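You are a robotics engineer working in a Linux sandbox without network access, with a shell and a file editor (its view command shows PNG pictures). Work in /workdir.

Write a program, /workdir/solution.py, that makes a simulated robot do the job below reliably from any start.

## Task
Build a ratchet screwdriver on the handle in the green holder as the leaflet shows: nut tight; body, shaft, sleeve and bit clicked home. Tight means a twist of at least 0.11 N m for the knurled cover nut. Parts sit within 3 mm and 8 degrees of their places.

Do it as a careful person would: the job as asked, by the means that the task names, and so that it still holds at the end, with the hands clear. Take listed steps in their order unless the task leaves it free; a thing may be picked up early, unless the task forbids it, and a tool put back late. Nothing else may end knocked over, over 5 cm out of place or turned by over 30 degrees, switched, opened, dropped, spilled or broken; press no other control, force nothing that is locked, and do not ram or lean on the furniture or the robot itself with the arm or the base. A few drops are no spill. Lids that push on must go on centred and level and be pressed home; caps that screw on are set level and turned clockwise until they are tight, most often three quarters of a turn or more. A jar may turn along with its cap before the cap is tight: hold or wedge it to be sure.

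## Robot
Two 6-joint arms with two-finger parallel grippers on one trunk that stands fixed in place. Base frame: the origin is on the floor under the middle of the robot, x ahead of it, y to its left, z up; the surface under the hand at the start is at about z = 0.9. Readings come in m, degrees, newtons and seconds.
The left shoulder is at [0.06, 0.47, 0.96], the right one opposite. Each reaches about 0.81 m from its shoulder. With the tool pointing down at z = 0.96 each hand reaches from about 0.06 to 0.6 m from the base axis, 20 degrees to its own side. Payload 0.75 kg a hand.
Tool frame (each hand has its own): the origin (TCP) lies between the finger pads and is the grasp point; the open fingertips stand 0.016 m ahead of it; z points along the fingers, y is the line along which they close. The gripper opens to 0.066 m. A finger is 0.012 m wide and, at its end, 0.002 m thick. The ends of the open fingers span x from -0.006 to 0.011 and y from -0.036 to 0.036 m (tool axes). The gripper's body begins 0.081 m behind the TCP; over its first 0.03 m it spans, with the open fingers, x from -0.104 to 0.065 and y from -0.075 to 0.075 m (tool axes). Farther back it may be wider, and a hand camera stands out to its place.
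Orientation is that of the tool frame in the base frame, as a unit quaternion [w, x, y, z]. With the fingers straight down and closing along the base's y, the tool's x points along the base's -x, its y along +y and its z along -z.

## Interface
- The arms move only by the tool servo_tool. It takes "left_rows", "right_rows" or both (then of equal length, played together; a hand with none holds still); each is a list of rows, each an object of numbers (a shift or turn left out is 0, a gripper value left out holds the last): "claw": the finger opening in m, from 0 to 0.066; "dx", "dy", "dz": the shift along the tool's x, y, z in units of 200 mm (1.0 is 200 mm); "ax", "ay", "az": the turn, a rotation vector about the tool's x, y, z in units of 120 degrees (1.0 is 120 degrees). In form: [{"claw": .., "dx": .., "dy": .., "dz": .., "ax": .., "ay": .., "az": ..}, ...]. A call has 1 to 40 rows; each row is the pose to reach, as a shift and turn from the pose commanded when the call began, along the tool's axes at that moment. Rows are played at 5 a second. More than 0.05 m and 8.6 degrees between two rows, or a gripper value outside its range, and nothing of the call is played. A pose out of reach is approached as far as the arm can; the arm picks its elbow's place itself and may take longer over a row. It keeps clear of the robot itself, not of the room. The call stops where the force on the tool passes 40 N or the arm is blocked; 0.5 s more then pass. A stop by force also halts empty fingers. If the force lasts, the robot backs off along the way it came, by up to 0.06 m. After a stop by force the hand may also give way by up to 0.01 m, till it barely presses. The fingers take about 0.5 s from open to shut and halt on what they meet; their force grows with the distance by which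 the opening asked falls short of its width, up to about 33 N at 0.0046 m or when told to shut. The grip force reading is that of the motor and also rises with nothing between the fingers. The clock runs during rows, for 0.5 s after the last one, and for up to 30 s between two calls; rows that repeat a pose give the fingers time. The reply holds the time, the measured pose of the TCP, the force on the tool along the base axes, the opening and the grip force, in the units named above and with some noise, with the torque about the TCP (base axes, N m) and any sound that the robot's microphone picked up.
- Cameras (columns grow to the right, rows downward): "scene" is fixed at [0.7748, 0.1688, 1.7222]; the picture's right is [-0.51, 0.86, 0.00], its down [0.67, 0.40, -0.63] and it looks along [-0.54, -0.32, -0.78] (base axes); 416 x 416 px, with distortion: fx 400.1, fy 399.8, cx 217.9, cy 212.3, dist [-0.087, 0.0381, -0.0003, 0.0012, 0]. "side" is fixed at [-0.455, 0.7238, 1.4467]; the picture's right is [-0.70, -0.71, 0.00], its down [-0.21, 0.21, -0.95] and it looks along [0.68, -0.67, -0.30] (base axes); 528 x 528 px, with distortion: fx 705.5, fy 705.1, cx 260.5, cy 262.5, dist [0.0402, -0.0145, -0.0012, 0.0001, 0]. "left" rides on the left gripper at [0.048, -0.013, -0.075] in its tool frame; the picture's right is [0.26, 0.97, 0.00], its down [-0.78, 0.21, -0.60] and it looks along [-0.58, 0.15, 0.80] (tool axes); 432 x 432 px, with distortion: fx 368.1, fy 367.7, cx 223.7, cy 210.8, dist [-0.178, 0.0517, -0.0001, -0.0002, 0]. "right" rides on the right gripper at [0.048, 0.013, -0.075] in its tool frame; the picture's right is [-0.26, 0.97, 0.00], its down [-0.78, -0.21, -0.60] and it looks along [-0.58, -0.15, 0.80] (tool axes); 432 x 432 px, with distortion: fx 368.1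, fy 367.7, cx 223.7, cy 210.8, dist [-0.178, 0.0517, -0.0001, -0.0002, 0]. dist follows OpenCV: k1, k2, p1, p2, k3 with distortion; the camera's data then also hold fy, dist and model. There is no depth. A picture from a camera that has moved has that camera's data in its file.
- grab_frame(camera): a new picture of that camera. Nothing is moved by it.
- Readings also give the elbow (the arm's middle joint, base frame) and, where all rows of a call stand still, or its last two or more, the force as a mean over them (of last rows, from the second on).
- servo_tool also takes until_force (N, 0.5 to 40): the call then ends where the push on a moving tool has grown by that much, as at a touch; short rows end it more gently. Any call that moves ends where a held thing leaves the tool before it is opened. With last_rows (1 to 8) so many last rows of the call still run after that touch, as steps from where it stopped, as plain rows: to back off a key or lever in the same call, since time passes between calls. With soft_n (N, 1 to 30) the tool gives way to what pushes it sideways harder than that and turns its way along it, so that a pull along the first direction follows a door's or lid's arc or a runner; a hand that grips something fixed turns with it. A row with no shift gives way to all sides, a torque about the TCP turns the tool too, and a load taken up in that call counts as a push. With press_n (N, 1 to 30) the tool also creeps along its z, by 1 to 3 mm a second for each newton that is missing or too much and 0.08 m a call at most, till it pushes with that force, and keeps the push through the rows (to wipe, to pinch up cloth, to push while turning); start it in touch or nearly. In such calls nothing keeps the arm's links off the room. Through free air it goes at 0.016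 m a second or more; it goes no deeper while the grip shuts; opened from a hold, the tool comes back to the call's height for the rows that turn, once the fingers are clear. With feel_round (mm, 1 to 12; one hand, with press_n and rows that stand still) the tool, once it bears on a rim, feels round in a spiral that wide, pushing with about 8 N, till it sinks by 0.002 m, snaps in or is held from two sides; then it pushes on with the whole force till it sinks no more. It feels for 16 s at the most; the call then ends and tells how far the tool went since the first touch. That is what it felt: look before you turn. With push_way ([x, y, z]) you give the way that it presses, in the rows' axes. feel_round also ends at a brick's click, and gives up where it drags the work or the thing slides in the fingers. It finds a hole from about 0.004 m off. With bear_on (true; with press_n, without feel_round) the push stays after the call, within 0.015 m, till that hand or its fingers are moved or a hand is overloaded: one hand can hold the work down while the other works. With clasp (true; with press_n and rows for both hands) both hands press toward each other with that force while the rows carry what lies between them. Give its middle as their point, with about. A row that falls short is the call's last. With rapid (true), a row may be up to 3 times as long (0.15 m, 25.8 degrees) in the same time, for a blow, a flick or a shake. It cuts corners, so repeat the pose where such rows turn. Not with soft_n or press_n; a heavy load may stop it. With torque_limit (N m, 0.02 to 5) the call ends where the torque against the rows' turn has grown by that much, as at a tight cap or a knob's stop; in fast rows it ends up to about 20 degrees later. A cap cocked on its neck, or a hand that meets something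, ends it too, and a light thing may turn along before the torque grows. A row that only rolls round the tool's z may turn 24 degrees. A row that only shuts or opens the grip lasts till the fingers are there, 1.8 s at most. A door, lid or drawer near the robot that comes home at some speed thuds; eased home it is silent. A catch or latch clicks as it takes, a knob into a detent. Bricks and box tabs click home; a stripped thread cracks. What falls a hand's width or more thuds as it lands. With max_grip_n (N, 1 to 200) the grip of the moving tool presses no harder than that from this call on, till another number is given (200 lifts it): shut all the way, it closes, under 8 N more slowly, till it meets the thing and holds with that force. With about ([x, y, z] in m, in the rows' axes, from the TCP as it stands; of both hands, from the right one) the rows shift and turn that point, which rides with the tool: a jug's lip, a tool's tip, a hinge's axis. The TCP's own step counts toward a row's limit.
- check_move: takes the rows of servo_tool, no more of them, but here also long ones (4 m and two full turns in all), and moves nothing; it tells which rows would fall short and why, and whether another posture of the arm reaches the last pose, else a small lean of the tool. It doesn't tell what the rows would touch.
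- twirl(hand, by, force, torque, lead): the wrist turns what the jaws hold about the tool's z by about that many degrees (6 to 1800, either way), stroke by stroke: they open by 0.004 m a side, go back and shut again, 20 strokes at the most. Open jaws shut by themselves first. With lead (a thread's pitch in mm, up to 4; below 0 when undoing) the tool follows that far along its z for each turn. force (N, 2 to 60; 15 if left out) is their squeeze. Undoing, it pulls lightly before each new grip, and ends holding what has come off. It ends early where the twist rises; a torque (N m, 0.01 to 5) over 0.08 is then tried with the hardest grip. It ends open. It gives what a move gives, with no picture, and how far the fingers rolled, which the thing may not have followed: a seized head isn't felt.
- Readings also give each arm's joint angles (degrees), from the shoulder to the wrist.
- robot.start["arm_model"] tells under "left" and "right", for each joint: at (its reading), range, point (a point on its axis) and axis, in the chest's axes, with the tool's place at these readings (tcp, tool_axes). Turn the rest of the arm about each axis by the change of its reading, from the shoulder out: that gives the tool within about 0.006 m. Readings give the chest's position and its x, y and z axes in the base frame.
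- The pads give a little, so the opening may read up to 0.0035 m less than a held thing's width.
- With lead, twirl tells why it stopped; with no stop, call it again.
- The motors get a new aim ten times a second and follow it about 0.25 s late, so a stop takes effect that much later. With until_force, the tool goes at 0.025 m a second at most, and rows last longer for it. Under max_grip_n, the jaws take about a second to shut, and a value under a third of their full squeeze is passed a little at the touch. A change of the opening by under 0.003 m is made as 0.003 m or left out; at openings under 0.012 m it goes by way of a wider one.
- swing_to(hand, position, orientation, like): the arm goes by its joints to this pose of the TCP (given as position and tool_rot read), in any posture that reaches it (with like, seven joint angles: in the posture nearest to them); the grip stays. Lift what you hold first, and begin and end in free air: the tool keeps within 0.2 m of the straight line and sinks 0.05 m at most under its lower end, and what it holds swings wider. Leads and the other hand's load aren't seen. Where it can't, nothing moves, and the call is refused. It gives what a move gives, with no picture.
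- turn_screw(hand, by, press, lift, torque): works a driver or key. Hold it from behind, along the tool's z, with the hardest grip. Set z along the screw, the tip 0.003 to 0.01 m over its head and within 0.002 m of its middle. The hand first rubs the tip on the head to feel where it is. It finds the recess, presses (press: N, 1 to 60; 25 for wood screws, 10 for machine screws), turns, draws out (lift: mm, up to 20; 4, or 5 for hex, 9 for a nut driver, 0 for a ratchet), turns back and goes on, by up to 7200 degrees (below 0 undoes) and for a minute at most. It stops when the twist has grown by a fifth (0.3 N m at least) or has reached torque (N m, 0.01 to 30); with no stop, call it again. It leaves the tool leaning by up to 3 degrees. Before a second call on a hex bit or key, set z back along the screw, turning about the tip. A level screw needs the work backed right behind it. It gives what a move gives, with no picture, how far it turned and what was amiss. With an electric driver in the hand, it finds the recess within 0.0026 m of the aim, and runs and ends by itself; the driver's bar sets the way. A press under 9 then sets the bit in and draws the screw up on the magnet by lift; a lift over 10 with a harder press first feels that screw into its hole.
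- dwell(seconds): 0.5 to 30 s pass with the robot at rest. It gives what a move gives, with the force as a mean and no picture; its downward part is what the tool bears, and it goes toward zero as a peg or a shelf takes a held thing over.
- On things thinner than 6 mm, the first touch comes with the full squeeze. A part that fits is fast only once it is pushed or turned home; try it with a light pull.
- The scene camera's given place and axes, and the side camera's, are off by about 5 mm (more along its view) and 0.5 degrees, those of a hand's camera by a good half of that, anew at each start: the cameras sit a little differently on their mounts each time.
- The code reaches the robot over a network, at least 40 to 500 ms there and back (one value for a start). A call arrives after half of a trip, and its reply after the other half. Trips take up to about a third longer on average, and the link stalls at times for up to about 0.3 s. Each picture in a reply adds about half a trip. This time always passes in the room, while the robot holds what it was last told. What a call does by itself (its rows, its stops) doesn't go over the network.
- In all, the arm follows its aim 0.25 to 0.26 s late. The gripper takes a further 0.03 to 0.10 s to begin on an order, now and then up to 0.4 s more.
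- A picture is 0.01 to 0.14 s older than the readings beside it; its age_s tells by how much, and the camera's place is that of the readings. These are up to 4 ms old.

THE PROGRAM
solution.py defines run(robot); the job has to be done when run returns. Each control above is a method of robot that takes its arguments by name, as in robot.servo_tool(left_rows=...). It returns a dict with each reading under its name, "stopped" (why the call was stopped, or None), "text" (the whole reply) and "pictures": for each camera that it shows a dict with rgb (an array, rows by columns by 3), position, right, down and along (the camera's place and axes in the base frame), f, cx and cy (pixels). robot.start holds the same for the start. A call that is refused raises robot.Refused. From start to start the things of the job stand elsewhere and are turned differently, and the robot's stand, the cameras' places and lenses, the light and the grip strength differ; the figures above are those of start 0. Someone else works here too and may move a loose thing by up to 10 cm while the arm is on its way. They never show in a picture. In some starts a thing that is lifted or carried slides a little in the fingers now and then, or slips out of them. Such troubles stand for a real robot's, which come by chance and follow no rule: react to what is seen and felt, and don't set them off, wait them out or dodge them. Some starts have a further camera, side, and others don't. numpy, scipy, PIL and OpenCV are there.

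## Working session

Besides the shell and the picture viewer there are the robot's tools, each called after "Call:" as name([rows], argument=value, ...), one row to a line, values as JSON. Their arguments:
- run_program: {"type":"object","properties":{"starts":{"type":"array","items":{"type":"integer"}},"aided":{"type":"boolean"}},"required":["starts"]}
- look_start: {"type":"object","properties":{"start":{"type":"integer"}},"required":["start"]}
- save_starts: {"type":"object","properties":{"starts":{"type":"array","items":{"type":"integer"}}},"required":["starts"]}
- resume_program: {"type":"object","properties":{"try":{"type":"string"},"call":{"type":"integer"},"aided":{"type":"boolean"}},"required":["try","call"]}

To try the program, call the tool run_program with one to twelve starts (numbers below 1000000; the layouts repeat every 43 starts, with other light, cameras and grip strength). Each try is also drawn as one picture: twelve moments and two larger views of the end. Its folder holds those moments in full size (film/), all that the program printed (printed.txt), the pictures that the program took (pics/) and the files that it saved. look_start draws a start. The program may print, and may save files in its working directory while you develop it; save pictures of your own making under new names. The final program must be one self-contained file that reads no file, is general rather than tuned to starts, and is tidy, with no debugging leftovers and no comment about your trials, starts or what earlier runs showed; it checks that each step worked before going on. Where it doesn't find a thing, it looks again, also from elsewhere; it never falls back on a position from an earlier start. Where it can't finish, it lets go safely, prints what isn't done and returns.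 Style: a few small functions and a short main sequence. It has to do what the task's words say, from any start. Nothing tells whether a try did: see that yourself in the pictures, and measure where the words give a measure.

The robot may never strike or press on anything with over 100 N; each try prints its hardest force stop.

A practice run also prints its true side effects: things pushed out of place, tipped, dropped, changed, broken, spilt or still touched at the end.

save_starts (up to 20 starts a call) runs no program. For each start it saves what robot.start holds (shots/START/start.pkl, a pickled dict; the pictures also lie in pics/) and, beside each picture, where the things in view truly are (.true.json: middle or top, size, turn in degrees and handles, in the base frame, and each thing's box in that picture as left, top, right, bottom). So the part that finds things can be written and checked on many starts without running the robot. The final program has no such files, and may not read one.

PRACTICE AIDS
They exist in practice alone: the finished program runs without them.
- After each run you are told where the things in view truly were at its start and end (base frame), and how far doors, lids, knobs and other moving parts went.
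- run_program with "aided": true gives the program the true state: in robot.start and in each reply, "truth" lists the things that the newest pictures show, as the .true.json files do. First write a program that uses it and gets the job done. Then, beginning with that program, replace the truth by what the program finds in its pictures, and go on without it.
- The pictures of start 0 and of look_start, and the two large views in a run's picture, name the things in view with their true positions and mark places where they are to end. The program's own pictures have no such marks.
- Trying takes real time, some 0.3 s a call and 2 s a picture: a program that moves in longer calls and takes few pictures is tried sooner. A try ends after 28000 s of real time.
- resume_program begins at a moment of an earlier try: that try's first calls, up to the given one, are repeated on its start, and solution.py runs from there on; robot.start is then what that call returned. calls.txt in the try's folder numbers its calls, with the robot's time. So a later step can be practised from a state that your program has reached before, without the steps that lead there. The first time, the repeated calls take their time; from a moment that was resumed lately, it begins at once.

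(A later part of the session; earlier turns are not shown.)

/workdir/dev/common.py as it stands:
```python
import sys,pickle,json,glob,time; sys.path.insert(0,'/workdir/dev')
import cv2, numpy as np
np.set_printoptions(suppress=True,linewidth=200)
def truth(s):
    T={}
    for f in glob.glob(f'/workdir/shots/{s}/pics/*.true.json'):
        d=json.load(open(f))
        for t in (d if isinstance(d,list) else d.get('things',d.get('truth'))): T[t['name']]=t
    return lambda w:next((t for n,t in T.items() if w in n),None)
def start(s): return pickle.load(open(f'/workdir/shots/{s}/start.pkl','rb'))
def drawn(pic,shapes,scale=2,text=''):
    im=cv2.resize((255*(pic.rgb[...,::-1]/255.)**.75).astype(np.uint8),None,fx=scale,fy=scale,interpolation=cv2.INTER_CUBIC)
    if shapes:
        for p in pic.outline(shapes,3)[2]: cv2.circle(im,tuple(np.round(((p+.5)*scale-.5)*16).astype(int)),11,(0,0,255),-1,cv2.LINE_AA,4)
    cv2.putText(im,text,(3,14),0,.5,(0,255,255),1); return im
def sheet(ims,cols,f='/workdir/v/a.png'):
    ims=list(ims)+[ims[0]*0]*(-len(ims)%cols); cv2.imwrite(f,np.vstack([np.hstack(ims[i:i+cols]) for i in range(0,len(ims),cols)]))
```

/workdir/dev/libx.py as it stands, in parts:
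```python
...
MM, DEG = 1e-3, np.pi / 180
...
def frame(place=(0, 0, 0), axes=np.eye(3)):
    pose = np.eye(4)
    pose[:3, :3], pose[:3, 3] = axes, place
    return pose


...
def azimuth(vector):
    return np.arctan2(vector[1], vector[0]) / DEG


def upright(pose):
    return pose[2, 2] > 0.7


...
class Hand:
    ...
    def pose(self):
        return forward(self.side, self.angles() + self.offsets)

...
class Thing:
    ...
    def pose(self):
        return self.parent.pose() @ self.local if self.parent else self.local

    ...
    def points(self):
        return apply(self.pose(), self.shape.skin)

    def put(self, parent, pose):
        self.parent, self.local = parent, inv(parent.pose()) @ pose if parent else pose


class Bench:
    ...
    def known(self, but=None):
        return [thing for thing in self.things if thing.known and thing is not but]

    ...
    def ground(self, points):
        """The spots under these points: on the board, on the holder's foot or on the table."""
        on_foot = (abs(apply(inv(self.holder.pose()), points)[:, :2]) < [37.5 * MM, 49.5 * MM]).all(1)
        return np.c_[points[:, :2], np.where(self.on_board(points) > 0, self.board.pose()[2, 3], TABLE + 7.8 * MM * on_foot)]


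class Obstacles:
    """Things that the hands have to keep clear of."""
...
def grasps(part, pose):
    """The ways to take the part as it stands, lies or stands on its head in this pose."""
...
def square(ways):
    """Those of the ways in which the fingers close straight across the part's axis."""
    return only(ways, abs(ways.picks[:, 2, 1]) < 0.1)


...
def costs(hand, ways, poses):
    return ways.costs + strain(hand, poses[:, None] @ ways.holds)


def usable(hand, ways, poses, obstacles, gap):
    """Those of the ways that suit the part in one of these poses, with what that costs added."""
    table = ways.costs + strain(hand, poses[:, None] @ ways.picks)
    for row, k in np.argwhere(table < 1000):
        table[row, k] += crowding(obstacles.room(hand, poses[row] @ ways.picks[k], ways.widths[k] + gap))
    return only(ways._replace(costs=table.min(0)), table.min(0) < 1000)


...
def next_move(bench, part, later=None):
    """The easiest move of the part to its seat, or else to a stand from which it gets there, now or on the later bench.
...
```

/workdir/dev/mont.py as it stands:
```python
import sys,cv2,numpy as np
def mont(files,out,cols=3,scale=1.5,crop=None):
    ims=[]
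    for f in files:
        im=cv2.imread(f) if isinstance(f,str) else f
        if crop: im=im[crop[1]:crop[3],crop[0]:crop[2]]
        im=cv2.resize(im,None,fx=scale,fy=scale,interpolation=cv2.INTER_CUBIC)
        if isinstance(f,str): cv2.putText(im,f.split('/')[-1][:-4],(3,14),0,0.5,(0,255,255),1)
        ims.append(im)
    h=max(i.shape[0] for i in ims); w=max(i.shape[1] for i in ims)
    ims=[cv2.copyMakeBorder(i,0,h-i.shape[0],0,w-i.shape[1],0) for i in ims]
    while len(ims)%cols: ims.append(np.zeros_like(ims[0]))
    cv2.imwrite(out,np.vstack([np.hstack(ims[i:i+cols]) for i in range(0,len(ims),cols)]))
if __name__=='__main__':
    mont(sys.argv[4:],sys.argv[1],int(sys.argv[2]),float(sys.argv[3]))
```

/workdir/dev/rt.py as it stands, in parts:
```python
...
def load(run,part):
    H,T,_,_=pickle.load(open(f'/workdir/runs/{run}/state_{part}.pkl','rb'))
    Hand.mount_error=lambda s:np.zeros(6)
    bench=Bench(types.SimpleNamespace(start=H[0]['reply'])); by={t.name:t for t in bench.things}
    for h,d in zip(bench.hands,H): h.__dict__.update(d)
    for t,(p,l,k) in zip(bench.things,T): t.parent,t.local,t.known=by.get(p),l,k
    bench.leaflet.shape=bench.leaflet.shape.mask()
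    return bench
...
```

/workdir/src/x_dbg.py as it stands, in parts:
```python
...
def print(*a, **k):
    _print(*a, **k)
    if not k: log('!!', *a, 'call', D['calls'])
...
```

```bash
cd /workdir/runs; for s in 1 5 9 10 2 14 11 12; do echo "=== $s"; grep -E "^ plan bit|^ plan none" 034_start$s/log.txt | head -1| cut -c1-200; sed -n '/^MOUNT bit/,$p' 034_start$s/log.txt | grep -E "^ plan|^!!|picked|release|^ found|sink|press|DONE" | cut -c1-150 | uniq | head -22; done
```

```text
=== 1
 plan bit right cost 271 lean 30 29 w8 to table  [0.416, 0.034, 0.928] [52, 13, 107, -31, 43, 65] [54, 38, 59, 4, 53, -8] 97s
 plan bit right cost 278 lean -35 -34 w8 to table  [0.35, -0.372, 0.903] [55, 11, 112, -42, 40, -103] [14, 18, 101, 8, 94, 12] 19s
  picked F[0.3, 1.8, -0.7] w5.9
  release [0.6 0.1 0.6 -0.4 1.8 0.1] F[-1.9, -0.2, 7.2] w5.9
 found [ 0.349 -0.371  0.905] T [0.338, -0.368] y-90 t90 z0.9
 plan bit right cost 131 lean 45 -46 w8 to table up [0.457, -0.072, 0.925] [38, -22, 154, -70, 29, 98] [61, 37, 69, -49, 73, -83] 20s
  picked F[-1.4, -2.8, -1.9] w5.9
  release [0.7 0.5 -1.7 -1.3 -0.2 -0.1] F[-2.0, -3.0, 4.2] w5.9
 found [ 0.457 -0.071  0.924] T [0.454, -0.068] y70 t0 z0.925
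 plan bit right cost 16 lean 20 20 w6 to sleeve up [0.422, -0.223, 1.12] [46, 29, 70, -2, 60, 5] [30, 6, 67, 11, 89, -30] 0s
  picked F[0.6, 0.4, -0.5] w5.9
     sink [0.2 0.4 -0.2 0.3 -0.4 0.1] F[1.7, 0.5, 3.9] w5.9 2
  release [0.5 0.6 5.6 0.5 -0.3 0.1] F[1.7, 0.5, 3.9] w5.9
     press 12 F[4.1, 2.4, 3.7] w4.4 2
!! the bit is not where it was call 770
 found [ 0.423 -0.221  1.119] T [0.423, -0.22] y80 t0 z1.12
DONE bit yaw -2 T [0.423, -0.22] y80 t0 z1.12
=== 5
 plan bit left cost 372 lean 35 34 w17 to table  [0.337, 0.102, 0.928] [-54, 44, 57, 17, 48, -30] [-46, 9, 108, -32, 38, 55] 80s
 plan bit left cost 371 lean 35 34 w17 to table  [0.384, 0.1, 0.928] [-55, 44, 57, 18, 49, -33] [-37, 26, 82, -36, 71, 95] 62s
  picked F[4.4, -6.6, 1.2] w5.3
  release [1.0 1.5 0.9 1.3 0.3 -0.6] F[-2.0, 1.5, 1.4] w5.3
 found [0.386 0.106 0.928] T [0.381, 0.098] y-28 t90 z0.923
 plan bit right cost 152 lean 45 -44 w8 to table up [0.337, 0.03, 0.925] [61, 34, 74, -4, 27, 6] [76, 36, 70, -46, 69, -89] 11s
  picked F[2.9, 6.6, 0.5] w5.9
  release [0.2 2.8 -0.6 0.2 0.6 -0.0] F[-0.3, 0.7, 3.7] w5.9
 found [0.336 0.033 0.926] T [0.337, 0.035] y153 t0 z0.925
 plan bit right cost 34 lean 30 30 w6 to sleeve up [0.42, -0.122, 1.12] [61, 25, 80, -1, 45, 2] [40, 11, 64, 9, 76, -18] 0s
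  picked F[3.6, 6.3, 1.3] w5.6
     sink [-1.2 -0.6 0.8 0.2 -0.3 0.2] F[-2.7, -1.8, -2.1] w5.6 2
  release [-0.4 -0.6 7.3 0.4 -0.0 -0.0] F[-2.7, -1.8, -2.1] w5.6
     press 12 F[0.6, -0.3, 0.0] w4.5 2
DONE bit yaw -0 T [0.423, -0.12] y163 t1 z1.12
=== 9
 plan bit right cost 267 lean -25 -25 w8 to table  [0.348, -0.367, 0.903] [51, 6, 115, -27, 45, -114] [24, 12, 107, -8, 85, -13] 67s
 plan bit right cost 259 lean 16 15 w8 to table  [0.344, -0.164, 0.903] [48, 21, 90, -14, 77, 50] [49, 8, 109, 0, 48, -71] 13s
  picked F[0.5, 1.7, -0.9] w5.2
  release [1.5 0.3 0.7 -0.7 -0.0 0.8] F[0.8, 0.1, 5.1] w5.2
 found [ 0.346 -0.158  0.903] T [0.337, -0.147] y-147 t90 z0.9
 plan bit left cost 137 lean 45 -46 w8 to table up [0.379, 0.006, 0.925] [-67, 42, 65, 9, 29, -12] [-71, 33, 76, 49, 65, 87] 5s
!! the bit is not where it was call 1220
 found [ 0.398 -0.155  0.904] T [0.394, -0.142] y-162 t90 z0.9
 plan bit right cost 165 lean -25 66 w8 to table up [0.378, 0.008, 0.925] [54, 37, 66, -20, 93, -51] [75, 36, 81, -74, 66, 110] 5s
  picked F[2.9, 3.3, 0.0] w5.2
  release [-0.8 1.1 0.3 -0.1 0.7 -0.7] F[-0.6, -0.2, 1.6] w5.2
 found [0.377 0.008 0.926] T [0.374, 0.01] y88 t0 z0.925
 plan bit right cost 15 lean 19 22 w6 to sleeve up [0.424, -0.225, 1.12] [56, 33, 64, 2, 64, -6] [29, 5, 70, 11, 87, -28] 0s
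  picked F[-0.7, 0.9, -1.4] w5.6
     sink [0.7 -0.1 0.6 0.4 -0.5 0.1] F[3.2, 2.7, 3.4] w5.6 6
  release [-0.4 -0.2 7.0 0.6 -1.0 0.1] F[3.2, 2.7, 3.4] w5.6
     press 12 F[-1.9, -0.8, -0.3] w4.2 2
     press 18 F[0.8, 0.4, 3.2] w4.4 2
!! the bit is not where it was call 1323
 found [ 0.424 -0.221  1.117] T [0.423, -0.22] y75 t0 z1.12
DONE bit yaw 23 T [0.423, -0.22] y75 t0 z1.12
=== 10
 plan bit left cost 300 lean 0 -1 w25 to table  [0.388, 0.109, 0.928] [-37, 41, 55, 0, 84, -35] [-47, 30, 70, 1, 81, 3] 19s
 plan bit left cost 307 lean 0 -1 w25 to table  [0.388, 0.111, 0.928] [-37, 40, 56, 0, 84, -36] [-47, 30, 70, 1, 81, 3] 7s
  picked F[5.9, -4.8, 0.6] w23.8
  release [-0.7 0.5 1.1 1.1 1.1 0.2] F[-2.3, 2.8, -0.1] w23.8
 found [0.388 0.11  0.928] T [0.394, 0.111] y130 t90 z0.923
 plan bit left cost 153 lean -45 43 w8 to table up [0.359, -0.102, 0.9] [-29, 38, 68, -41, 93, -64] [-64, 35, 75, 10, 28, -14] 5s
  picked F[4.4, -2.8, 0.0] w5.6
  release [-2.5 4.1 -3.1 1.3 1.7 1.2] F[0.8, -3.3, 1.8] w5.6
 found [ 0.35  -0.097  0.901] T [0.35, -0.105] y-26 t0 z0.9
 plan bit right cost 46 lean 35 35 w6 to sleeve up [0.424, -0.113, 1.12] [63, 14, 105, -39, 46, 76] [40, 9, 68, 12, 70, -21] 0s
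  picked F[1.8, 1.4, -0.9] w5.6
     sink [0.8 0.7 1.5 0.7 -0.7 -0.1] F[1.4, 0.8, 5.3] w5.6 5
  release [-1.1 -1.6 7.0 0.1 -1.2 -0.1] F[1.4, 0.8, 5.3] w5.6
     press 12 F[-1.4, -0.9, -0.4] w4.4 2
DONE bit yaw 1 T [0.423, -0.12] y30 t0 z1.12
=== 2
 plan none
 plan none
!! the hands find no way to take the bit to its place call 519
 found [ 0.478 -0.285  0.903] T [0.484, -0.278] y162 t90 z0.9
 plan none
!! the hands find no way to take the bit to its place call 525
 found [ 0.479 -0.284  0.903] T [0.484, -0.278] y162 t90 z0.9
 plan none
!! the hands find no way to take the bit to its place call 530
 found [ 0.479 -0.284  0.903] T [0.484, -0.278] y162 t90 z0.9
 plan bit right cost 216 lean -25 66 w13 to table up [0.436, -0.104, 0.925] [34, 36, 68, -20, 91, -52] [66, 33, 88, -72, 74, 117] 7s
  picked F[3.7, 3.0, 1.0] w5.8
  release [-0.8 0.2 -0.4 -0.9 0.5 -0.7] F[1.3, 2.5, 2.9] w5.8
 found [ 0.435 -0.104  0.926] T [0.436, -0.109] y68 t0 z0.925
 plan bit right cost 5 lean 9 10 w6 to sleeve up [0.421, -0.314, 1.12] [44, 29, 69, 0, 73, 2] [26, 3, 69, -5, 98, 25] 0s
  picked F[-0.2, 0.3, -1.3] w5.8
     sink [1.2 -0.0 4.7 0.7 -1.9 -0.1] F[4.6, 2.2, 14.8] w4.4 7
!! stopped in row 4 (right hand): the force on the tool passed its limit at 40 N (the readings are from after the stop); the commanded pose is now the
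  release [5.7 3.4 -2.3 -1.9 1.6 0.5] F[-6.4, -5.0, 23.4] w5.1
 found [ 0.391 -0.212  0.903] T [0.397, -0.21] y-51 t90 z0.898
 plan bit right cost 165 lean -20 68 w8 to table up [0.38, -0.045, 0.925] [38, 34, 70, 0, 96, -1] [75, 39, 77, -69, 83, 116] 15s
  picked F[1.8, 0.8, 0.4] w5.8
  release [0.1 0.8 0.1 -2.1 0.5 1.1] F[-0.1, 0.7, 3.9] w5.8
=== 14
 plan none
 plan none
!! the hands find no way to take the bit to its place call 636
 found [ 0.514 -0.097  0.904] T [0.513, -0.087] y-173 t90 z0.9
 plan none
!! the hands find no way to take the bit to its place call 641
 found [ 0.513 -0.097  0.904] T [0.513, -0.087] y-173 t90 z0.9
 plan none
!! the hands find no way to take the bit to its place call 646
 found [ 0.513 -0.097  0.905] T [0.513, -0.087] y-173 t90 z0.9
 plan none
!! the hands find no way to take the bit to its place call 651
 found [ 0.512 -0.097  0.906] T [0.513, -0.087] y-173 t90 z0.9
 plan bit right cost 268 lean -25 68 w17 to table up [0.358, -0.027, 0.926] [48, 42, 57, -23, 70, -77] [78, 43, 71, -67, 88, 114] 21s
!! the fingers have missed the bit call 679
 found [ 0.513 -0.097  0.906] T [0.514, -0.088] y-167 t90 z0.9
 plan bit right cost 244 lean -29 64 w17 to table up [0.358, -0.027, 0.926] [50, 41, 59, -28, 68, -77] [77, 41, 70, -63, 86, 112] 11s
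!! the fingers have missed the bit call 695
!! Not done: bit call 695
=== 11
 plan none
 plan none
!! the hands find no way to take the bit to its place call 716
 found [ 0.35  -0.142  0.901] T [0.336, -0.13] y-149 t90 z0.9
 plan none
!! the hands find no way to take the bit to its place call 721
 found [ 0.35  -0.142  0.9  ] T [0.336, -0.13] y-149 t90 z0.9
 plan none
!! the hands find no way to take the bit to its place call 726
 found [ 0.352 -0.143  0.9  ] T [0.336, -0.13] y-149 t90 z0.9
 plan none
!! the hands find no way to take the bit to its place call 731
 found [ 0.352 -0.142  0.9  ] T [0.336, -0.13] y-149 t90 z0.9
 plan none
!! the hands find no way to take the bit to its place call 736
 found [ 0.352 -0.142  0.9  ] T [0.336, -0.13] y-149 t90 z0.9
 plan none
!! the hands find no way to take the bit to its place call 741
!! Not done: bit call 741
=== 12
 plan none
 plan none
!! the hands find no way to take the bit to its place call 746
 found [ 0.355 -0.121  0.901] T [0.346, -0.105] y-152 t90 z0.9
 plan none
!! the hands find no way to take the bit to its place call 751
 found [ 0.355 -0.12   0.9  ] T [0.346, -0.105] y-152 t90 z0.9
 plan none
!! the hands find no way to take the bit to its place call 756
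 found [ 0.355 -0.12   0.9  ] T [0.346, -0.105] y-152 t90 z0.9
 plan none
!! the hands find no way to take the bit to its place call 761
 found [ 0.356 -0.12   0.899] T [0.346, -0.105] y-152 t90 z0.9
 plan none
!! the hands find no way to take the bit to its place call 766
 found [ 0.356 -0.12   0.899] T [0.346, -0.105] y-152 t90 z0.9
 plan none
!! the hands find no way to take the bit to its place call 771
!! Not done: bit call 771
```

```bash
cd /workdir/runs; for d in 033_start* 032_start7; do echo "=== $d"; sed -n '/^MOUNT bit/,$p' $d/log.txt | grep -E "^ plan|^!!|picked|release|sink|press|DONE" | cut -c1-140 | uniq | head -14; done; cat ../dev/pl2.py
```

```text
=== 033_start0
 plan bit right cost 37 lean 10 -80 w8 to sleeve [0.374, -0.178, 1.12] [60, 23, 86, 0, 61, 0] [15, 16, 87, 77, 102, 74] 1s
  picked F[-0.5, -1.1, -1.5] w5.9
     sink [-0.8 -0.2 -1.7 0.3 -0.3 -0.0] F[-0.6, -0.4, 2.2] w5.9 4
  release [-0.8 -0.2 6.8 0.3 -0.3 -0.0] F[-0.6, -0.4, 2.2] w5.9
     press 12 F[1.0, 1.0, 3.2] w4.6 2
DONE bit yaw 119 T [0.372, -0.17] y-150 t0 z1.12
=== 033_start1
 plan bit right cost 98 lean -5 -5 w13 to table [0.348, -0.064, 0.903] [41, 38, 61, -4, 78, -128] [54, 33, 69, 1, 83, 12] 65s
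!! the fingers have missed the bit call 611
 plan bit right cost 77 lean -5 -95 w8 to sleeve [0.428, -0.227, 1.12] [41, 37, 62, -4, 78, -128] [58, -5, 125, -111, 67, -54] 5s
  picked F[1.7, 1.3, -1.6] w5.9
     sink [-0.4 0.1 4.5 0.5 -1.1 0.0] F[1.2, 3.8, 4.9] w5.9 3
     sink [-0.2 0.4 7.0 0.3 -1.5 0.3] F[0.9, 2.6, 5.3] w5.9 3
     sink [-0.7 -0.5 1.7 0.3 -0.9 0.1] F[-1.3, 0.5, 1.8] w5.9 9
  release [-0.3 -0.4 10.2 0.3 -1.0 6.1] F[-1.3, 0.5, 1.8] w5.9
     press 12 F[-2.1, 0.3, 0.4] w4.6 2
DONE bit yaw 1 T [0.423, -0.22] y91 t2 z1.12
=== 033_start10
=== 033_start11
 plan bit right cost 39 lean 10 -80 w8 to sleeve [0.426, -0.221, 1.12] [47, 19, 93, 6, 60, -36] [8, 23, 76, 76, 108, 77] 0s
  picked F[2.3, 1.5, 0.5] w5.9
     sink [-0.3 0.6 3.1 1.0 -0.7 -0.0] F[1.5, 0.2, 5.9] w5.3 3
     sink [-0.2 1.1 3.0 1.4 -0.7 -0.0] F[0.1, -0.1, 6.4] w5.3 3
     sink [-0.3 1.0 3.4 1.8 -0.2 -0.1] F[7.1, 1.6, 9.8] w5.3 3
     sink [-0.1 1.4 3.8 1.4 -0.5 -0.4] F[-3.7, 0.5, 5.1] w5.3 3
     sink [-0.1 1.5 0.0 1.3 -0.0 -0.2] F[3.7, 0.8, 6.3] w5.3 6
  release [-0.3 2.6 8.5 1.3 -0.2 11.8] F[3.7, 0.8, 6.3] w5.3
!! the bit is not where it was call 746
!! the bit is not where it was call 756
!! the hands find no way to take the bit to its place call 776
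!! the hands find no way to take the bit to its place call 779
!! the hands find no way to take the bit to its place call 782
!! the hands find no way to take the bit to its place call 785
=== 033_start12
 plan bit right cost 44 lean 10 -80 w8 to sleeve [0.424, -0.228, 1.12] [55, 27, 80, -9, 79, 122] [58, -10, 120, -91, 57, -72] 0s
  picked F[3.3, 4.7, 0.7] w5.9
     sink [-0.1 -0.6 1.9 -0.2 -0.7 0.2] F[0.2, 1.7, 4.1] w5.9 3
  release [-0.1 -0.6 10.4 -0.2 -0.7 0.2] F[0.2, 1.7, 4.1] w5.9
!! the bit is not where it was call 663
 plan bit right cost 46 lean 15 -75 w8 to sleeve [0.426, -0.226, 1.12] [24, 24, 85, -16, 68, 80] [57, -11, 117, -83, 55, -81] 1s
  picked F[1.6, 1.8, 0.6] w5.9
     sink [0.5 -0.6 5.8 0.3 -1.2 0.3] F[-0.8, 0.7, 5.3] w5.9 3
     sink [0.2 -0.6 5.6 0.2 -1.5 0.2] F[1.3, 1.0, 7.4] w5.9 3
     sink [0.7 -1.3 4.8 -0.3 -1.4 0.2] F[-0.2, -0.6, 5.6] w5.3 3
     sink [0.4 0.5 4.2 0.4 -1.4 0.3] F[1.7, 2.9, 7.8] w5.3 3
     sink [-0.9 -2.2 4.5 0.4 -1.0 -0.2] F[0.2, -0.3, 7.2] w5.3 3
     sink [-0.0 0.1 4.6 0.2 -1.3 0.3] F[-0.1, -1.4, 5.1] w5.3 3
     sink [0.3 0.3 6.2 0.9 -1.3 0.0] F[1.1, 2.1, 5.1] w5.3 3
=== 033_start14
=== 033_start2
=== 033_start3
=== 033_start5
 plan bit right cost 42 lean 10 -80 w8 to sleeve [0.421, -0.124, 1.12] [53, 29, 76, 10, 71, -71] [19, 28, 67, 79, 99, 82] 0s
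  picked F[-2.9, -4.1, -2.7] w5.9
     sink [-0.5 0.6 2.4 1.0 -0.3 0.0] F[3.6, 1.0, 6.8] w5.9 3
     sink [-0.2 1.6 2.3 1.2 -0.0 -0.2] F[2.0, 0.9, 6.7] w5.9 3
     sink [-1.5 1.0 3.1 1.6 0.1 0.1] F[5.5, 1.5, 7.1] w5.9 3
     sink [-0.1 0.3 0.1 0.1 -0.1 0.1] F[7.3, 2.2, 3.1] w5.9 1
  release [-1.3 0.0 8.6 0.1 -0.1 -5.9] F[7.3, 2.2, 3.1] w5.9
     press 12 F[-1.6, 0.2, 0.6] w0.0 2
     press 18 F[0.1, 1.5, 4.4] w0.0 2
!! stopped in row 8 (right hand): the force on the tool passed its limit at 40 N (the readings are from after the stop); the commanded pose 
     press 12 F[0.6, -1.2, 0.3] w0.0 2
     press 18 F[-0.2, 0.2, 0.7] w0.0 2
     press 23 F[-0.1, -2.6, 1.1] w0.0 2
!! stopped in row 6 (right hand): the force on the tool passed its limit at 42 N (the readings are from after the stop); the commanded pose 
=== 033_start6
=== 033_start8
=== 033_start9
=== 032_start7
 plan bit right cost 39 lean 10 -80 w8 to sleeve [0.423, -0.222, 1.12] [54, 23, 87, 7, 63, -38] [8, 23, 76, 76, 108, 76] 0s
  picked F[-2.3, -3.3, -2.7] w5.8
     sink [-0.6 0.0 -1.1 0.3 -0.2 -0.0] F[0.1, -0.1, 2.0] w5.8 4
  release [-0.6 0.0 7.4 0.3 -0.2 -0.0] F[0.1, -0.1, 2.0] w5.8
     press 12 F[-2.1, -1.6, -0.3] w5.3 2
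DONE bit yaw 117 T [0.423, -0.22] y-151 t0 z1.121
from pl import *
def desc(m,src):
    lean=lambda t:np.arccos(-t[2,2])/DEG*np.sign(-t[2,0])
    return f"{m.hand.side[0].upper()}{m.cost:.0f}/{lean(src@m.pick):.0f}"+(f">{lean(m.target@m.hold):.0f}" if src[2,2]<.7 else '')+('' if m.place.mouth else ('b' if m.target[2,3]>.92 else 't')+('' if upright(m.target) else '_'))+('E' if abs(m.hold[2,1])>.7 else '')+('S' if abs(m.hold-m.pick).max()>1e-6 else '')
def chain(b,p):
    out=[]
    for k in range(5):
        m=next_move(b,p)
        if not m.hand: out.append('NONE'); break
        out.append(desc(m,p.pose())); p.put(m.place.parent or b.footing(m.target),m.target)
        if p.parent is b.host(p): break
    p.parent,p.local=b.host(p),shift(*p.kind.seat)
    return ','.join(out)
def early(b):
    p=b.parts[-1]; later=b.finished(p); late=next_move(later,p)
    if late.cost<250: return 'late%.0f'%late.cost
    m=next_move(b,p,later)
    if m.cost+RELAY>late.cost: return 'late%.0f/%.0f'%(late.cost,m.cost)
    d='%.0f:'%late.cost+desc(m,p.pose()); p.put(b.footing(m.target),m.target); return d
if __name__=='__main__':
  for s in map(int,sys.argv[2:]):
    if s not in LAY or LAY[s]['board'] is None or LAY[s]['bit'] is None: continue
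    b=make(s); t0=time.time(); setbit(b,s,0); e=early(b)
    if sys.argv[1]=='bit':
        for p in b.parts[:-1]: p.parent,p.local=b.host(p),shift(*p.kind.seat)
    line=[chain(b,p) for p in (b.parts[-1:] if sys.argv[1]=='bit' else b.parts)]
    print(s,' '.join(line[:-1]),'|',e,line[-1],'%.0fs'%(time.time()-t0),flush=True)
```

```bash
cd /workdir/runs; sed -n '/^MOUNT bit/,$p' 034_start2/log.txt | sed -n '/cost 5 /,/stopped in row/p' | cut -c1-190; sed -n '/^MOUNT bit/,$p' 034_start2/log.txt | tail -22 | cut -c1-190
```

```text
 plan bit right cost 5 lean 9 10 w6 to sleeve up [0.421, -0.314, 1.12] [44, 29, 69, 0, 73, 2] [26, 3, 69, -5, 98, 25] 0s
   look 134 r d1.6 [-0.3 0.5 -0.8 -0.0 -0.0 -0.0] 0.70  bit:0.57 [0.1 0.2 0.0 -0.0 -0.1 -1.7] T [0.436, -0.109] y68 t0 z0.925
   look 135 r d0.8 [-0.2 0.3 -0.2 -0.0 -0.0 -0.0] 0.70  bit:0.58 [0.0 -0.1 0.0 0.2 0.0 -0.4] T [0.436, -0.109] y68 t0 z0.925
   look 136 r d0.8 [-0.2 0.1 0.0 -0.1 0.0 0.0] 0.56  bit:0.54 [-0.0 -0.0 -0.0 0.2 -0.0 -0.4] T [0.436, -0.109] y68 t0 z0.925
  picked F[-0.2, 0.3, -1.3] w5.8
   look 137 r d4.0 [0.9 0.6 0.8 -0.2 0.1 -0.1] 0.65 sleeve:0.71 bit:0.56 [0.2 0.3 0.9 -0.7 -0.8 -0.9] T [0.423, -0.321] y-25 t7 z1.15
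   look 138 r d0.8 [-0.3 0.1 -0.2 0.1 0.0 0.0] 0.64 sleeve:0.75 bit:0.47 [0.2 0.0 0.1 -0.1 0.1 -0.2] T [0.421, -0.321] y-26 t6 z1.135
     enter [2.0 -0.0 0.9 -0.3 0.4 0.0] F[-2.5, -0.5, 2.5] w4.4 7
     sink [1.2 -0.0 4.7 0.7 -1.9 -0.1] F[4.6, 2.2, 14.8] w4.4 7
   look 139 r d0.9 [0.7 0.4 0.2 -0.1 -1.1 0.5] 0.49/0.59 sleeve:0.74 bit:0.17 [-1.7 0.2 0.2 -0.3 -1.5 -0.3] T [0.426, -0.32] y-26 t16 z1.129
   look 140 r d0.5 [-0.0 -0.0 0.0 0.0 0.0 -0.0] 0.64 sleeve:0.75 bit:0.53 [0.0 -0.0 -0.0 0.1 1.1 0.1] T [0.426, -0.32] y-26 t16 z1.129
    among 36 47 42 27 34 45 45 32 30 11 30 17 8 27 28 28 [-1.5 -0.2 -4.2 0.6 -8.6 0.9] yaw -61
   look 141 r d3.5 [5.7 -0.8 0.4 0.3 1.3 -0.8] 0.63 sleeve:0.64 bit:0.71 [0.6 0.1 0.5 -0.0 0.8 -0.2] T [0.436, -0.318] y-24 t2 z1.146
   look 142 r d1.7 [-4.1 -1.5 -2.8 -0.0 -0.5 0.0] 0.45/0.53 sleeve:0.73 bit:0.34 [0.4 -0.2 -0.5 0.2 0.3 -2.4] T [0.421, -0.322] y-23 t3 z1.133
   look 143 r d0.5 [-0.1 0.0 0.0 -0.0 -0.0 0.0] 0.65 sleeve:0.71 bit:-1.00 [-0.0 -0.0 -0.0 0.0 0.1 0.0] T [0.421, -0.322] y-23 t3 z1.133
    among 48 56 44 51 22 36 44 0 47 47 56 44 41 0 44 39 [-4.2 0.1 -5.3 0.1 -9.6 1.8] yaw -60
     < 607 stopped in row 4 (right hand): the force on the tool passed its limit at 40 N (the readings are from after the stop); the commanded pose is now the measured one
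   look 174 r d0.9 [1.8 0.3 -0.6 -0.3 -1.6 0.8] 0.47/0.61 sleeve:0.80 bit:0.41 [-0.8 0.1 0.2 0.3 0.5 0.9] T [0.425, -0.32] y-115 t30 z1.129
   look 175 r d0.5 [0.0 -0.0 -0.1 -0.0 -0.0 0.0] 0.63/0.64 sleeve:0.84 bit:0.32 [-0.0 0.0 0.2 0.1 0.1 0.2] T [0.425, -0.32] y-115 t30 z1.129
    among 0 0 0 0 0 17 25 0 16 22 0 0 9 0 0 15 [2.0 0.0 0.1 -0.1 11.8 -0.2] yaw -59
  release [-5.6 -0.0 7.1 -0.0 7.1 0.5] F[2.6, 1.4, 10.1] w5.1
     < 740  heard: thud
   look 176 r d1.3 [-0.9 -0.8 0.1 0.2 2.1 -1.2] 0.43/0.66  bit:0.41 [0.0 0.5 -4.5 2.3 -1.3 -0.3] T [0.338, -0.389] y-111 t90 z0.898
   look 177 r d2.4 [3.6 0.4 0.8 -0.3 -0.9 -0.2] 0.68/0.71  bit:0.42 [0.0 -0.6 -1.4 -0.4 -0.6 -1.0] T [0.338, -0.389] y-111 t90 z0.898
   look 178 r d1.1 [0.3 0.3 -0.4 0.1 -0.0 0.0] 0.71/0.71  bit:0.28 [0.0 0.0 0.1 -0.1 -0.0 -0.0] T [0.338, -0.389] y-111 t90 z0.898
!! the bit is not where it was call 745
 recover [None, None] [12.2, 36.7]
MOUNT bit call 748 clock 1537.7 real 1400
 find bit
   look 179 r d1.6 [2.0 -0.1 -1.7 0.1 -0.4 -0.5] 0.58/0.64 holder:0.74 bit:0.48 [1.7 -1.7 1.0 -9.9 -4.2 -7.6] T [0.338, -0.389] y-111 t90 z0.898
   look 180 r d0.5 [-0.0 -0.0 0.0 -0.0 0.0 0.0] 0.68 holder:0.76 bit:0.53 [-0.0 0.2 1.6 -0.2 0.0 0.2] T [0.338, -0.389] y-111 t90 z0.898
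    among 50 44 33 33 32 37 [-0.0 0.1 1.3 -0.1 0.1 0.7] yaw -68
 found [ 0.423 -0.317  1.121] T [0.338, -0.389] y-111 t90 z0.898
   look 181 r d0.5 [0.1 0.0 0.5 0.0 -0.1 -0.0] 0.67  bit:0.49 [-0.0 0.2 0.9 -0.3 -0.0 0.3] T [0.338, -0.389] y-111 t90 z0.898
   look 182 r d3.9 [1.3 -0.3 0.7 -0.2 -0.5 -0.2] 0.66/0.68  bit:0.40 [0.1 -0.3 0.4 -0.0 -0.3 3.8] T [0.338, -0.389] y-111 t90 z0.898
!! the bit is not where it was call 753
!! Not done: bit call 753
 recover [None, None] [14.3, 36.7]
END calls 758 real 1423
```

```bash
cd /workdir; ls runs/034_start2/ | sed -n '130,150p' | tr '\n' ' '; python dev/mont.py v/a.png 3 0.75 runs/034_start2/13[2-9]bit.jpg runs/034_start2/140bit.jpg; sed -n '/cost 216/,/cost 5 /p' runs/034_start2/log.txt | tail -7 | cut -c1-170
```

```text
130bit.jpg 131bit.jpg 132bit.jpg 133bit.jpg 134bit.jpg 135bit.jpg 136bit.jpg 137bit.jpg 138bit.jpg 139bit.jpg 140bit.jpg 141bit.jpg 142bit.jpg 143bit.jpg 144bit.jpg 145bit.jpg 146bit.jpg 147bit.jpg 148board.jpg 149sight.jpg 150sight.jpg   release [-0.8 0.2 -0.4 -0.9 0.5 -0.7] F[1.3, 2.5, 2.9] w5.8
 find bit
   look 132 r d4.0 [0.1 0.5 -0.8 -0.0 -0.2 -0.2] 0.80 board:0.95 bit:0.56 [0.7 0.8 1.3 -0.5 0.6 2.7] T [0.436, -0.109] y68 t0 z0.925
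   look 133 r d0.5 [0.0 -0.0 0.0 0.0 0.0 0.0] 0.80 board:0.95 bit:0.56 [0.0 -0.0 -0.0 0.0 0.0 -0.0] T [0.436, -0.109] y68 t0 z0.925
    among 56 48 50 57 58 58 [-0.0 -0.0 0.0 0.0 0.1 -0.1] yaw -17
 found [ 0.435 -0.104  0.926] T [0.436, -0.109] y68 t0 z0.925
 plan bit right cost 5 lean 9 10 w6 to sleeve up [0.421, -0.314, 1.12] [44, 29, 69, 0, 73, 2] [26, 3, 69, -5, 98, 25] 0s
```

View /workdir/v/a.png

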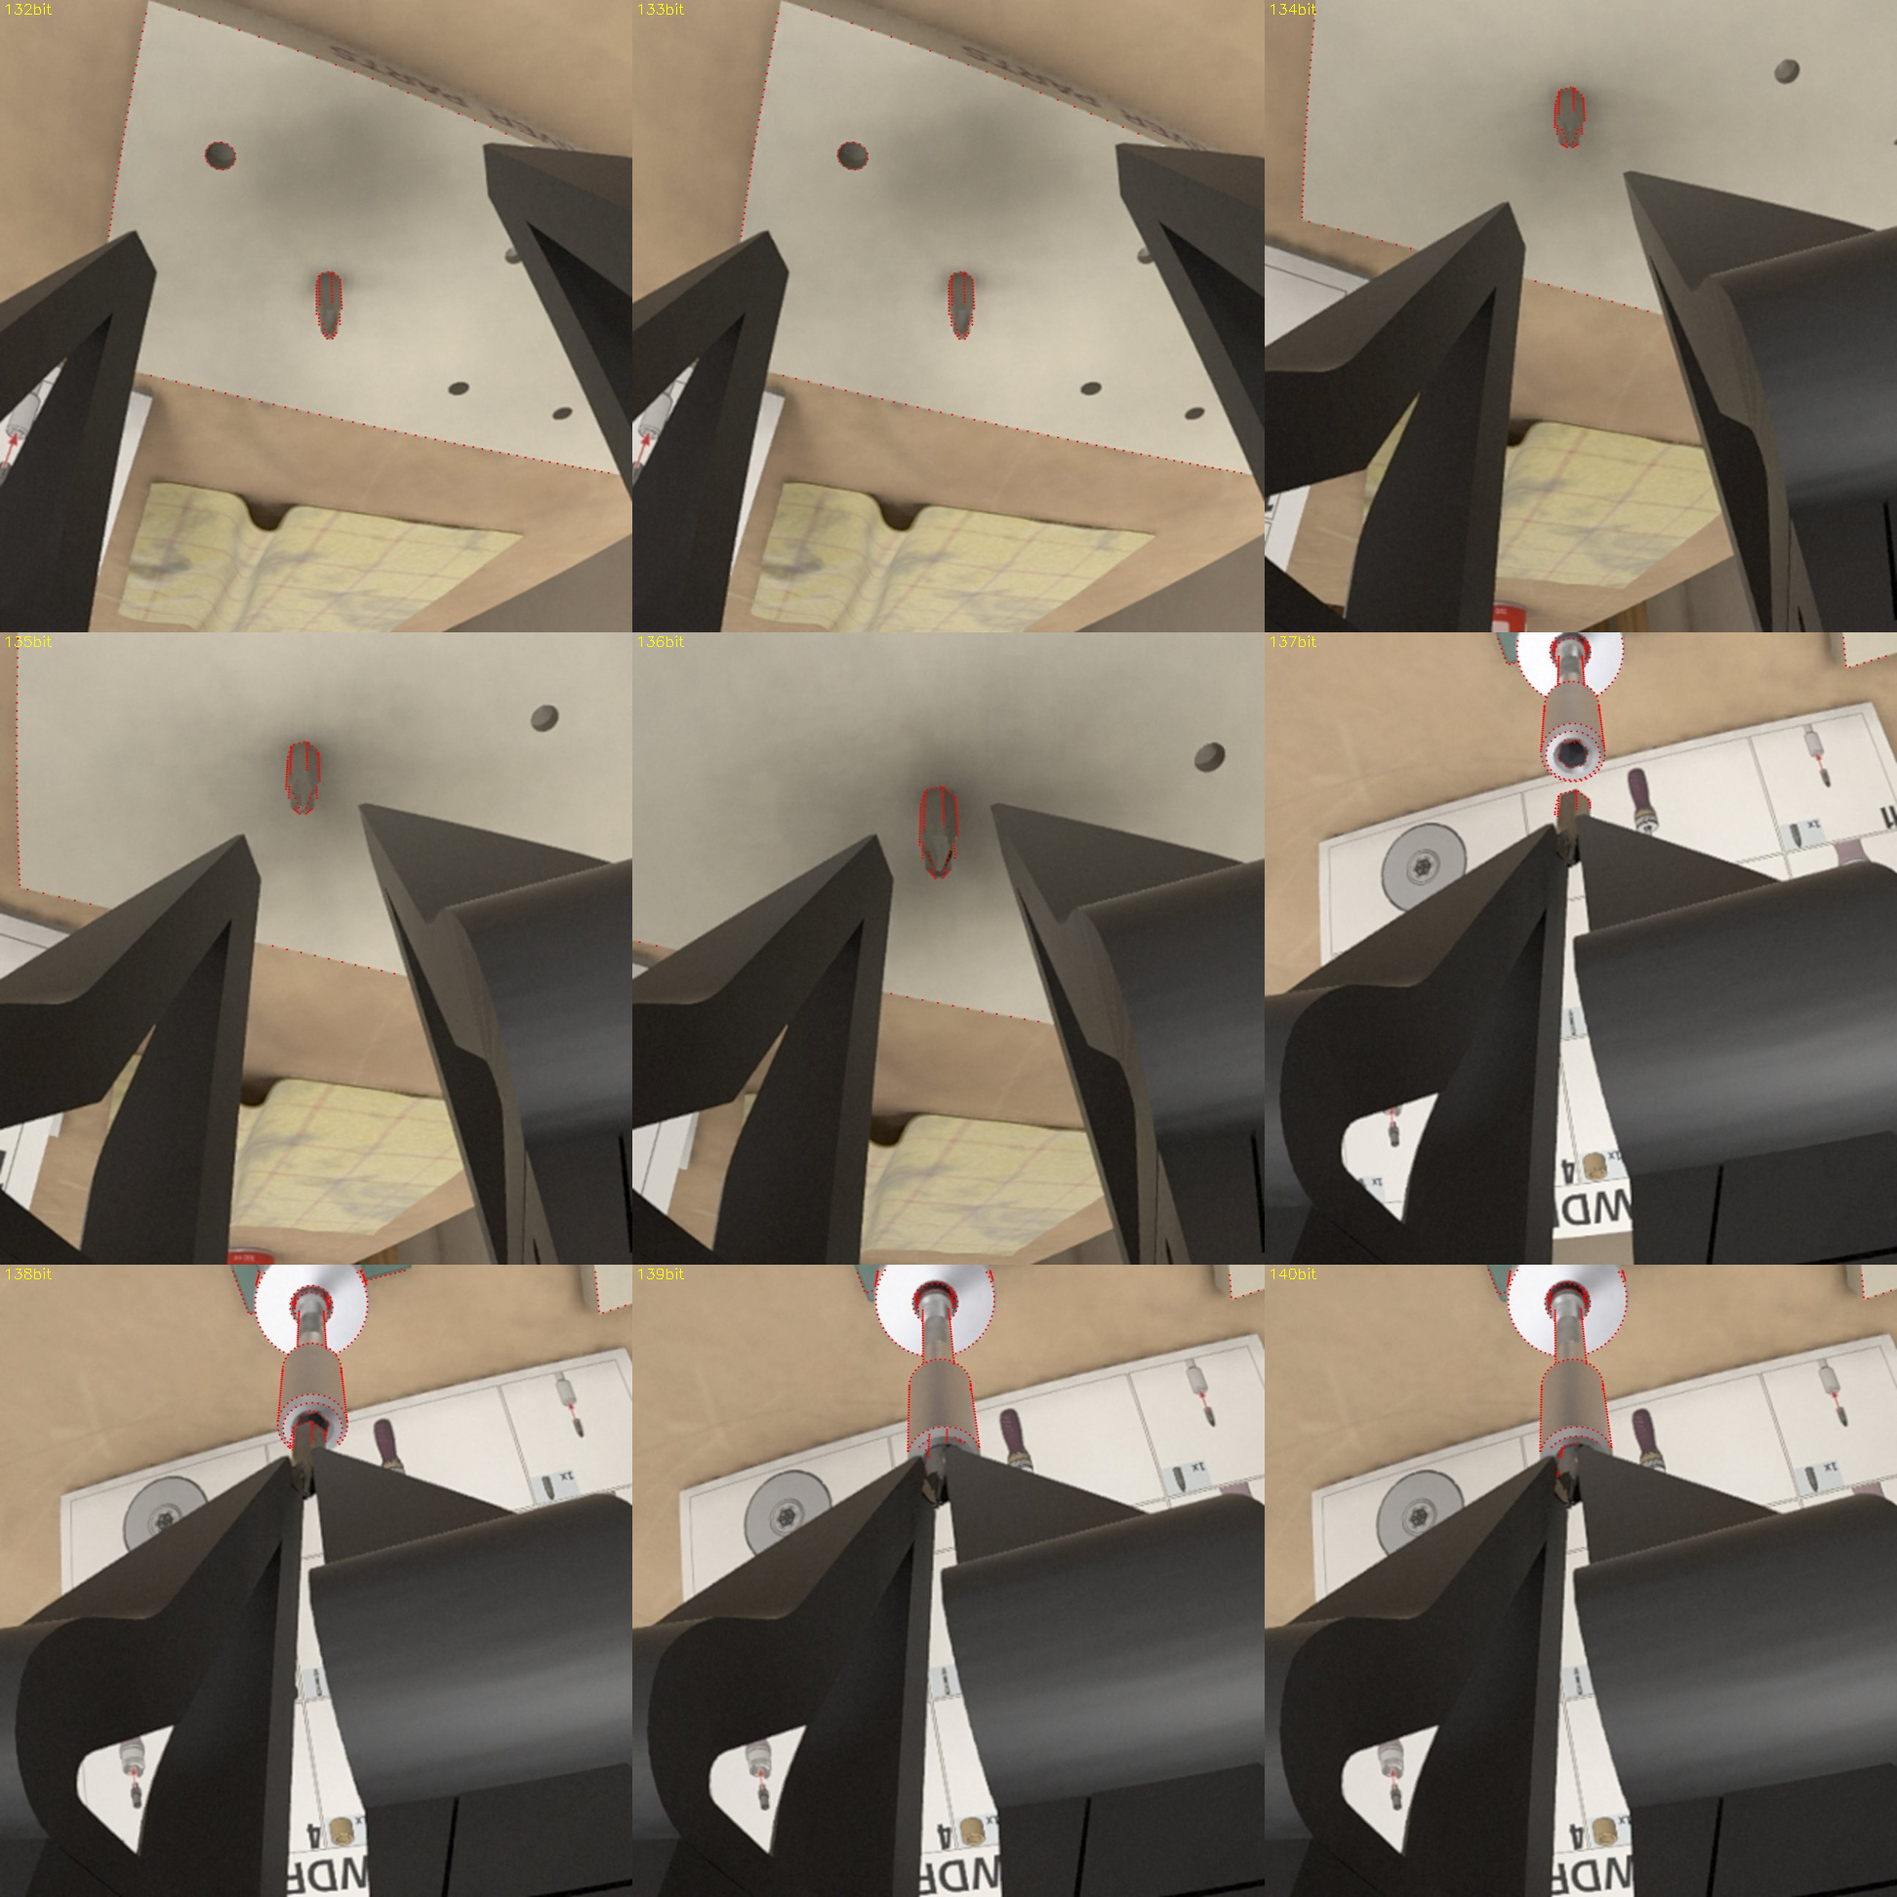

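```bash
cd /workdir/dev; cat rt.py | head -40; cat pl.py | head -50; nproc; free -g | head -2
```

```text
from common import *
import types
src=open('/workdir/dev/libx.py').read(); exec(src)
def load(run,part):
    H,T,_,_=pickle.load(open(f'/workdir/runs/{run}/state_{part}.pkl','rb'))
    Hand.mount_error=lambda s:np.zeros(6)
    bench=Bench(types.SimpleNamespace(start=H[0]['reply'])); by={t.name:t for t in bench.things}
    for h,d in zip(bench.hands,H): h.__dict__.update(d)
    for t,(p,l,k) in zip(bench.things,T): t.parent,t.local,t.known=by.get(p),l,k
    bench.leaflet.shape=bench.leaflet.shape.mask()
    return bench
if __name__=='__main__':
    b=load('031_start4','bit'); b.parts[-1].known=False; ob=Obstacles(b.known()); h=b.right
    S=pickle.load(open('/workdir/runs/031_start4/shots.pkl','rb')); p0=[s for s in S if s[0]==136][0][3]
    print(p0[:3,3],(joints('right',p0)/DEG).round())
    h.pose=lambda:p0
    pts=apply(frame([.329,-.123,.903])@spin(z=159)@spin(y=90),SHAPES['bit'].skin)
    for k in range(6):
        _,tool=vantage(b,pts,.16,ob,[h]); w=h.way(route(h,tool,66,ob,None),20); q=joints('right',w)/DEG
        print(tool[:3,3].round(3),q[-1].round(),'min',q.min(0).round(),'max',q.max(0).round(),'step',abs(np.diff(q,axis=0)).max(0).round())
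    d=json.load(open('/workdir/shots/4/pics/000_scene.true.json'))
    for t in (d if isinstance(d,list) else d.get('things',d.get('truth'))):
        if 'leaf' in t['name'] or 'board' in t['name'] or 'bit' in t['name']: print(t)
from common import *; from libx import *
import types
Hand.mount_error=lambda s:np.zeros(6)
LAY=pickle.load(open('lay.pkl','rb'))
for s in (24,37):
    G=pickle.load(open(f'/workdir/runs/029_start{s}/g.pkl','rb')); T={t['name']:t for g in G for t in g[5]}
    B=T['beige parts board']; LAY[s]['board']=frame([*B['centre'][:2],.925])@spin(z=B['yaw']+90); b=T.get('new cross-head bit'); LAY[s]['bit']=b and (b['centre'],b['yaw'])
LAY[34]['holder']=frame([.423,-.12,.9]); LAY[34]['leaflet']=frame([.63,-.2,.9])
ST=start(0)
def make(s):
    L=LAY[s]; b=Bench(types.SimpleNamespace(start=ST)); b.board.local,b.holder.local,b.leaflet.local=L['board'],L['holder'],L['leaflet']
    for t in b.things: t.known=True
    return b
def desc(m,src):
    lean=lambda t:np.arccos(-t[2,2])/DEG*np.sign(-t[2,0])
    return f"{m.hand.side[0].upper()}{m.cost:.0f}/{lean(src@m.grasp):.0f}"+(f">{lean(m.target@m.grasp):.0f}" if src[2,2]<.7 else '')+('' if m.place.mouth else 'b' if m.place.parent else 't')+('E' if m.width==25 else '')
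def chain(b,p):
    out=[]
    for k in range(4):
        try: m=next_move(b,p)
        except Mishap: out.append('NONE'); break
        out.append(desc(m,p.pose())); p.put(m.place.parent,m.target)
        if p.parent is b.host(p): break
    p.parent,p.local=b.host(p),shift(*p.kind.seat)
    return ','.join(out)
def early(b):
    p=b.parts[-1]
    try:
        m=next_move(b.finished(p),p)
        if m.cost<120: return 'late'
    except Mishap: pass
    try: m=next_move(b,p,b.finished(p))
    except Mishap: return 'NONE'
    d=desc(m,p.pose())
    if not m.place.mouth: p.put(m.place.parent,m.target)
    return d
def setbit(b,s,flip):
    c,y=LAY[s]['bit']; b.parts[-1].put(None,frame([*c[:2],.9])@spin(z=y-90+flip)@lying(b.parts[-1]))
if __name__=='__main__':
  for s in map(int,sys.argv[1:]):
    if LAY[s]['board'] is None or LAY[s]['bit'] is None: continue
    b=make(s); t0=time.time(); setbit(b,s,180); e=[early(b)]; setbit(b,s,0); e+=[early(b)]; line=[chain(b,p) for p in b.parts]+e
    print(s,' '.join(line[:10]),'|',*line[10:],'%.0fs'%(time.time()-t0),flush=True)
2
               total        used        free      shared  buff/cache   available
Mem:               3           0           2           0           0           3
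```

```bash
cd /workdir/dev; cat > dg.py <<'E'
from rt import *
import time
def diag(run):
    b=load(run,'bit'); p=b.parts[-1]; pose=p.pose(); pts=p.points()
    print(run,'bit',pose[:3,3].round(3),'az %.0f'%azimuth(pose[:,2]),'low %.1f'%((pts[:,2].min()-b.ground(pts)[:,2].max())/MM),'holder',b.holder.pose()[:2,3].round(3),'board',b.board.pose()[:3,3].round(3),'%.0f'%azimuth(b.board.pose()[:,0]),'leaflet',b.leaflet.pose()[:2,3].round(3))
    p.put(p.parent,frame([0,0,b.ground(pts)[:,2].max()-pts[:,2].min()])@pose); pose=p.pose()
    ob=Obstacles(b.known(but=p))
    for h in b.hands:
        w=usable(h,grasps(p,pose),pose[None],ob,9); sq=square(w); lean=np.round(np.arccos(-(pose@sq.picks)[:,2,2])/DEG*np.sign(-(pose@sq.picks)[:,2,0]))
        print('  ',h.side,len(w.costs),'min %.0f'%w.costs.min(initial=999),'square',len(sq.costs),'min %.0f'%sq.costs.min(initial=999),sorted(set(lean)))
    t0=time.time(); m=next_move(b,p); print('  ',m.hand and (m.hand.side,round(m.cost),m.target[:3,3].round(3),upright(m.target)),'%.0fs'%(time.time()-t0),flush=True)
for s in sys.argv[1:]: diag('034_start'+s)
E
(python dg.py 0 2 6 > /tmp/a.txt & python dg.py 11 12 14 >/tmp/b.txt; wait); cat /tmp/a.txt /tmp/b.txt | sed 's/np.float64//g'
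```

```text
034_start0 bit [ 0.293 -0.156  0.901] az 120 low -2.2 holder [ 0.374 -0.177] board [0.398 0.084 0.925] -1 leaflet [ 0.575 -0.224]
   right 125 min 23 square 43 min 23 [(-40.0), (-35.0), (-30.0), (-25.0), (-20.0), (-15.0), (-10.0), (-5.0), (0.0), (5.0), (10.0), (15.0), (20.0), (25.0), (30.0), (35.0), (40.0), (45.0), (50.0)]
   left 37 min 45 square 11 min 45 [(25.0), (30.0), (35.0), (40.0), (45.0), (50.0)]
   ('left', 130, array([0.349, 0.013, 0.925]), np.True_) 5s
034_start2 bit [ 0.479 -0.283  0.903] az 70 low -0.8 holder [ 0.421 -0.314] board [ 0.429 -0.029  0.925] 6 leaflet [ 0.636 -0.337]
   right 8 min 84 square 0 min 999 []
   left 0 min 999 square 0 min 999 []
   ('right', 214, array([ 0.436, -0.104,  0.925]), np.True_) 6s
034_start6 bit [ 0.368 -0.137  0.9  ] az 119 low -3.3 holder [ 0.426 -0.217] board [0.423 0.071 0.925] -4 leaflet [ 0.644 -0.257]
   right 141 min 24 square 36 min 24 [(-40.0), (-35.0), (-30.0), (-25.0), (-20.0), (-15.0), (-10.0), (-5.0), (0.0), (5.0), (10.0), (15.0), (20.0), (25.0), (30.0), (35.0), (40.0), (45.0)]
   left 23 min 46 square 8 min 46 [(30.0), (35.0), (40.0), (45.0)]
   ('left', 137, array([ 0.381, -0.007,  0.925]), np.True_) 5s
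034_start11 bit [ 0.349 -0.143  0.901] az 120 low -1.9 holder [ 0.43  -0.223] board [0.426 0.05  0.925] -0 leaflet [ 0.626 -0.252]
   right 165 min 24 square 40 min 24 [(-40.0), (-35.0), (-30.0), (-25.0), (-20.0), (-15.0), (-10.0), (-5.0), (0.0), (5.0), (10.0), (15.0), (20.0), (25.0), (30.0), (35.0), (40.0), (45.0)]
   left 25 min 45 square 8 min 45 [(30.0), (35.0), (40.0), (45.0)]
   ('left', 138, array([ 0.385, -0.013,  0.925]), np.True_) 5s
034_start12 bit [ 0.353 -0.12   0.902] az 115 low -1.4 holder [ 0.425 -0.224] board [0.412 0.071 0.925] -12 leaflet [ 0.632 -0.326]
   right 176 min 23 square 40 min 23 [(-40.0), (-35.0), (-30.0), (-25.0), (-20.0), (-15.0), (-10.0), (-5.0), (0.0), (5.0), (10.0), (15.0), (20.0), (25.0), (30.0), (35.0), (40.0)]
   left 26 min 41 square 7 min 41 [(25.0), (30.0), (35.0), (40.0)]
   ('left', 144, array([ 0.34 , -0.014,  0.925]), np.True_) 5s
034_start14 bit [ 0.514 -0.097  0.903] az 98 low -0.5 holder [ 0.423 -0.216] board [0.403 0.027 0.926] -7 leaflet [ 0.638 -0.248]
   right 6 min 86 square 0 min 999 []
   left 0 min 999 square 0 min 999 []
   None 10s
```

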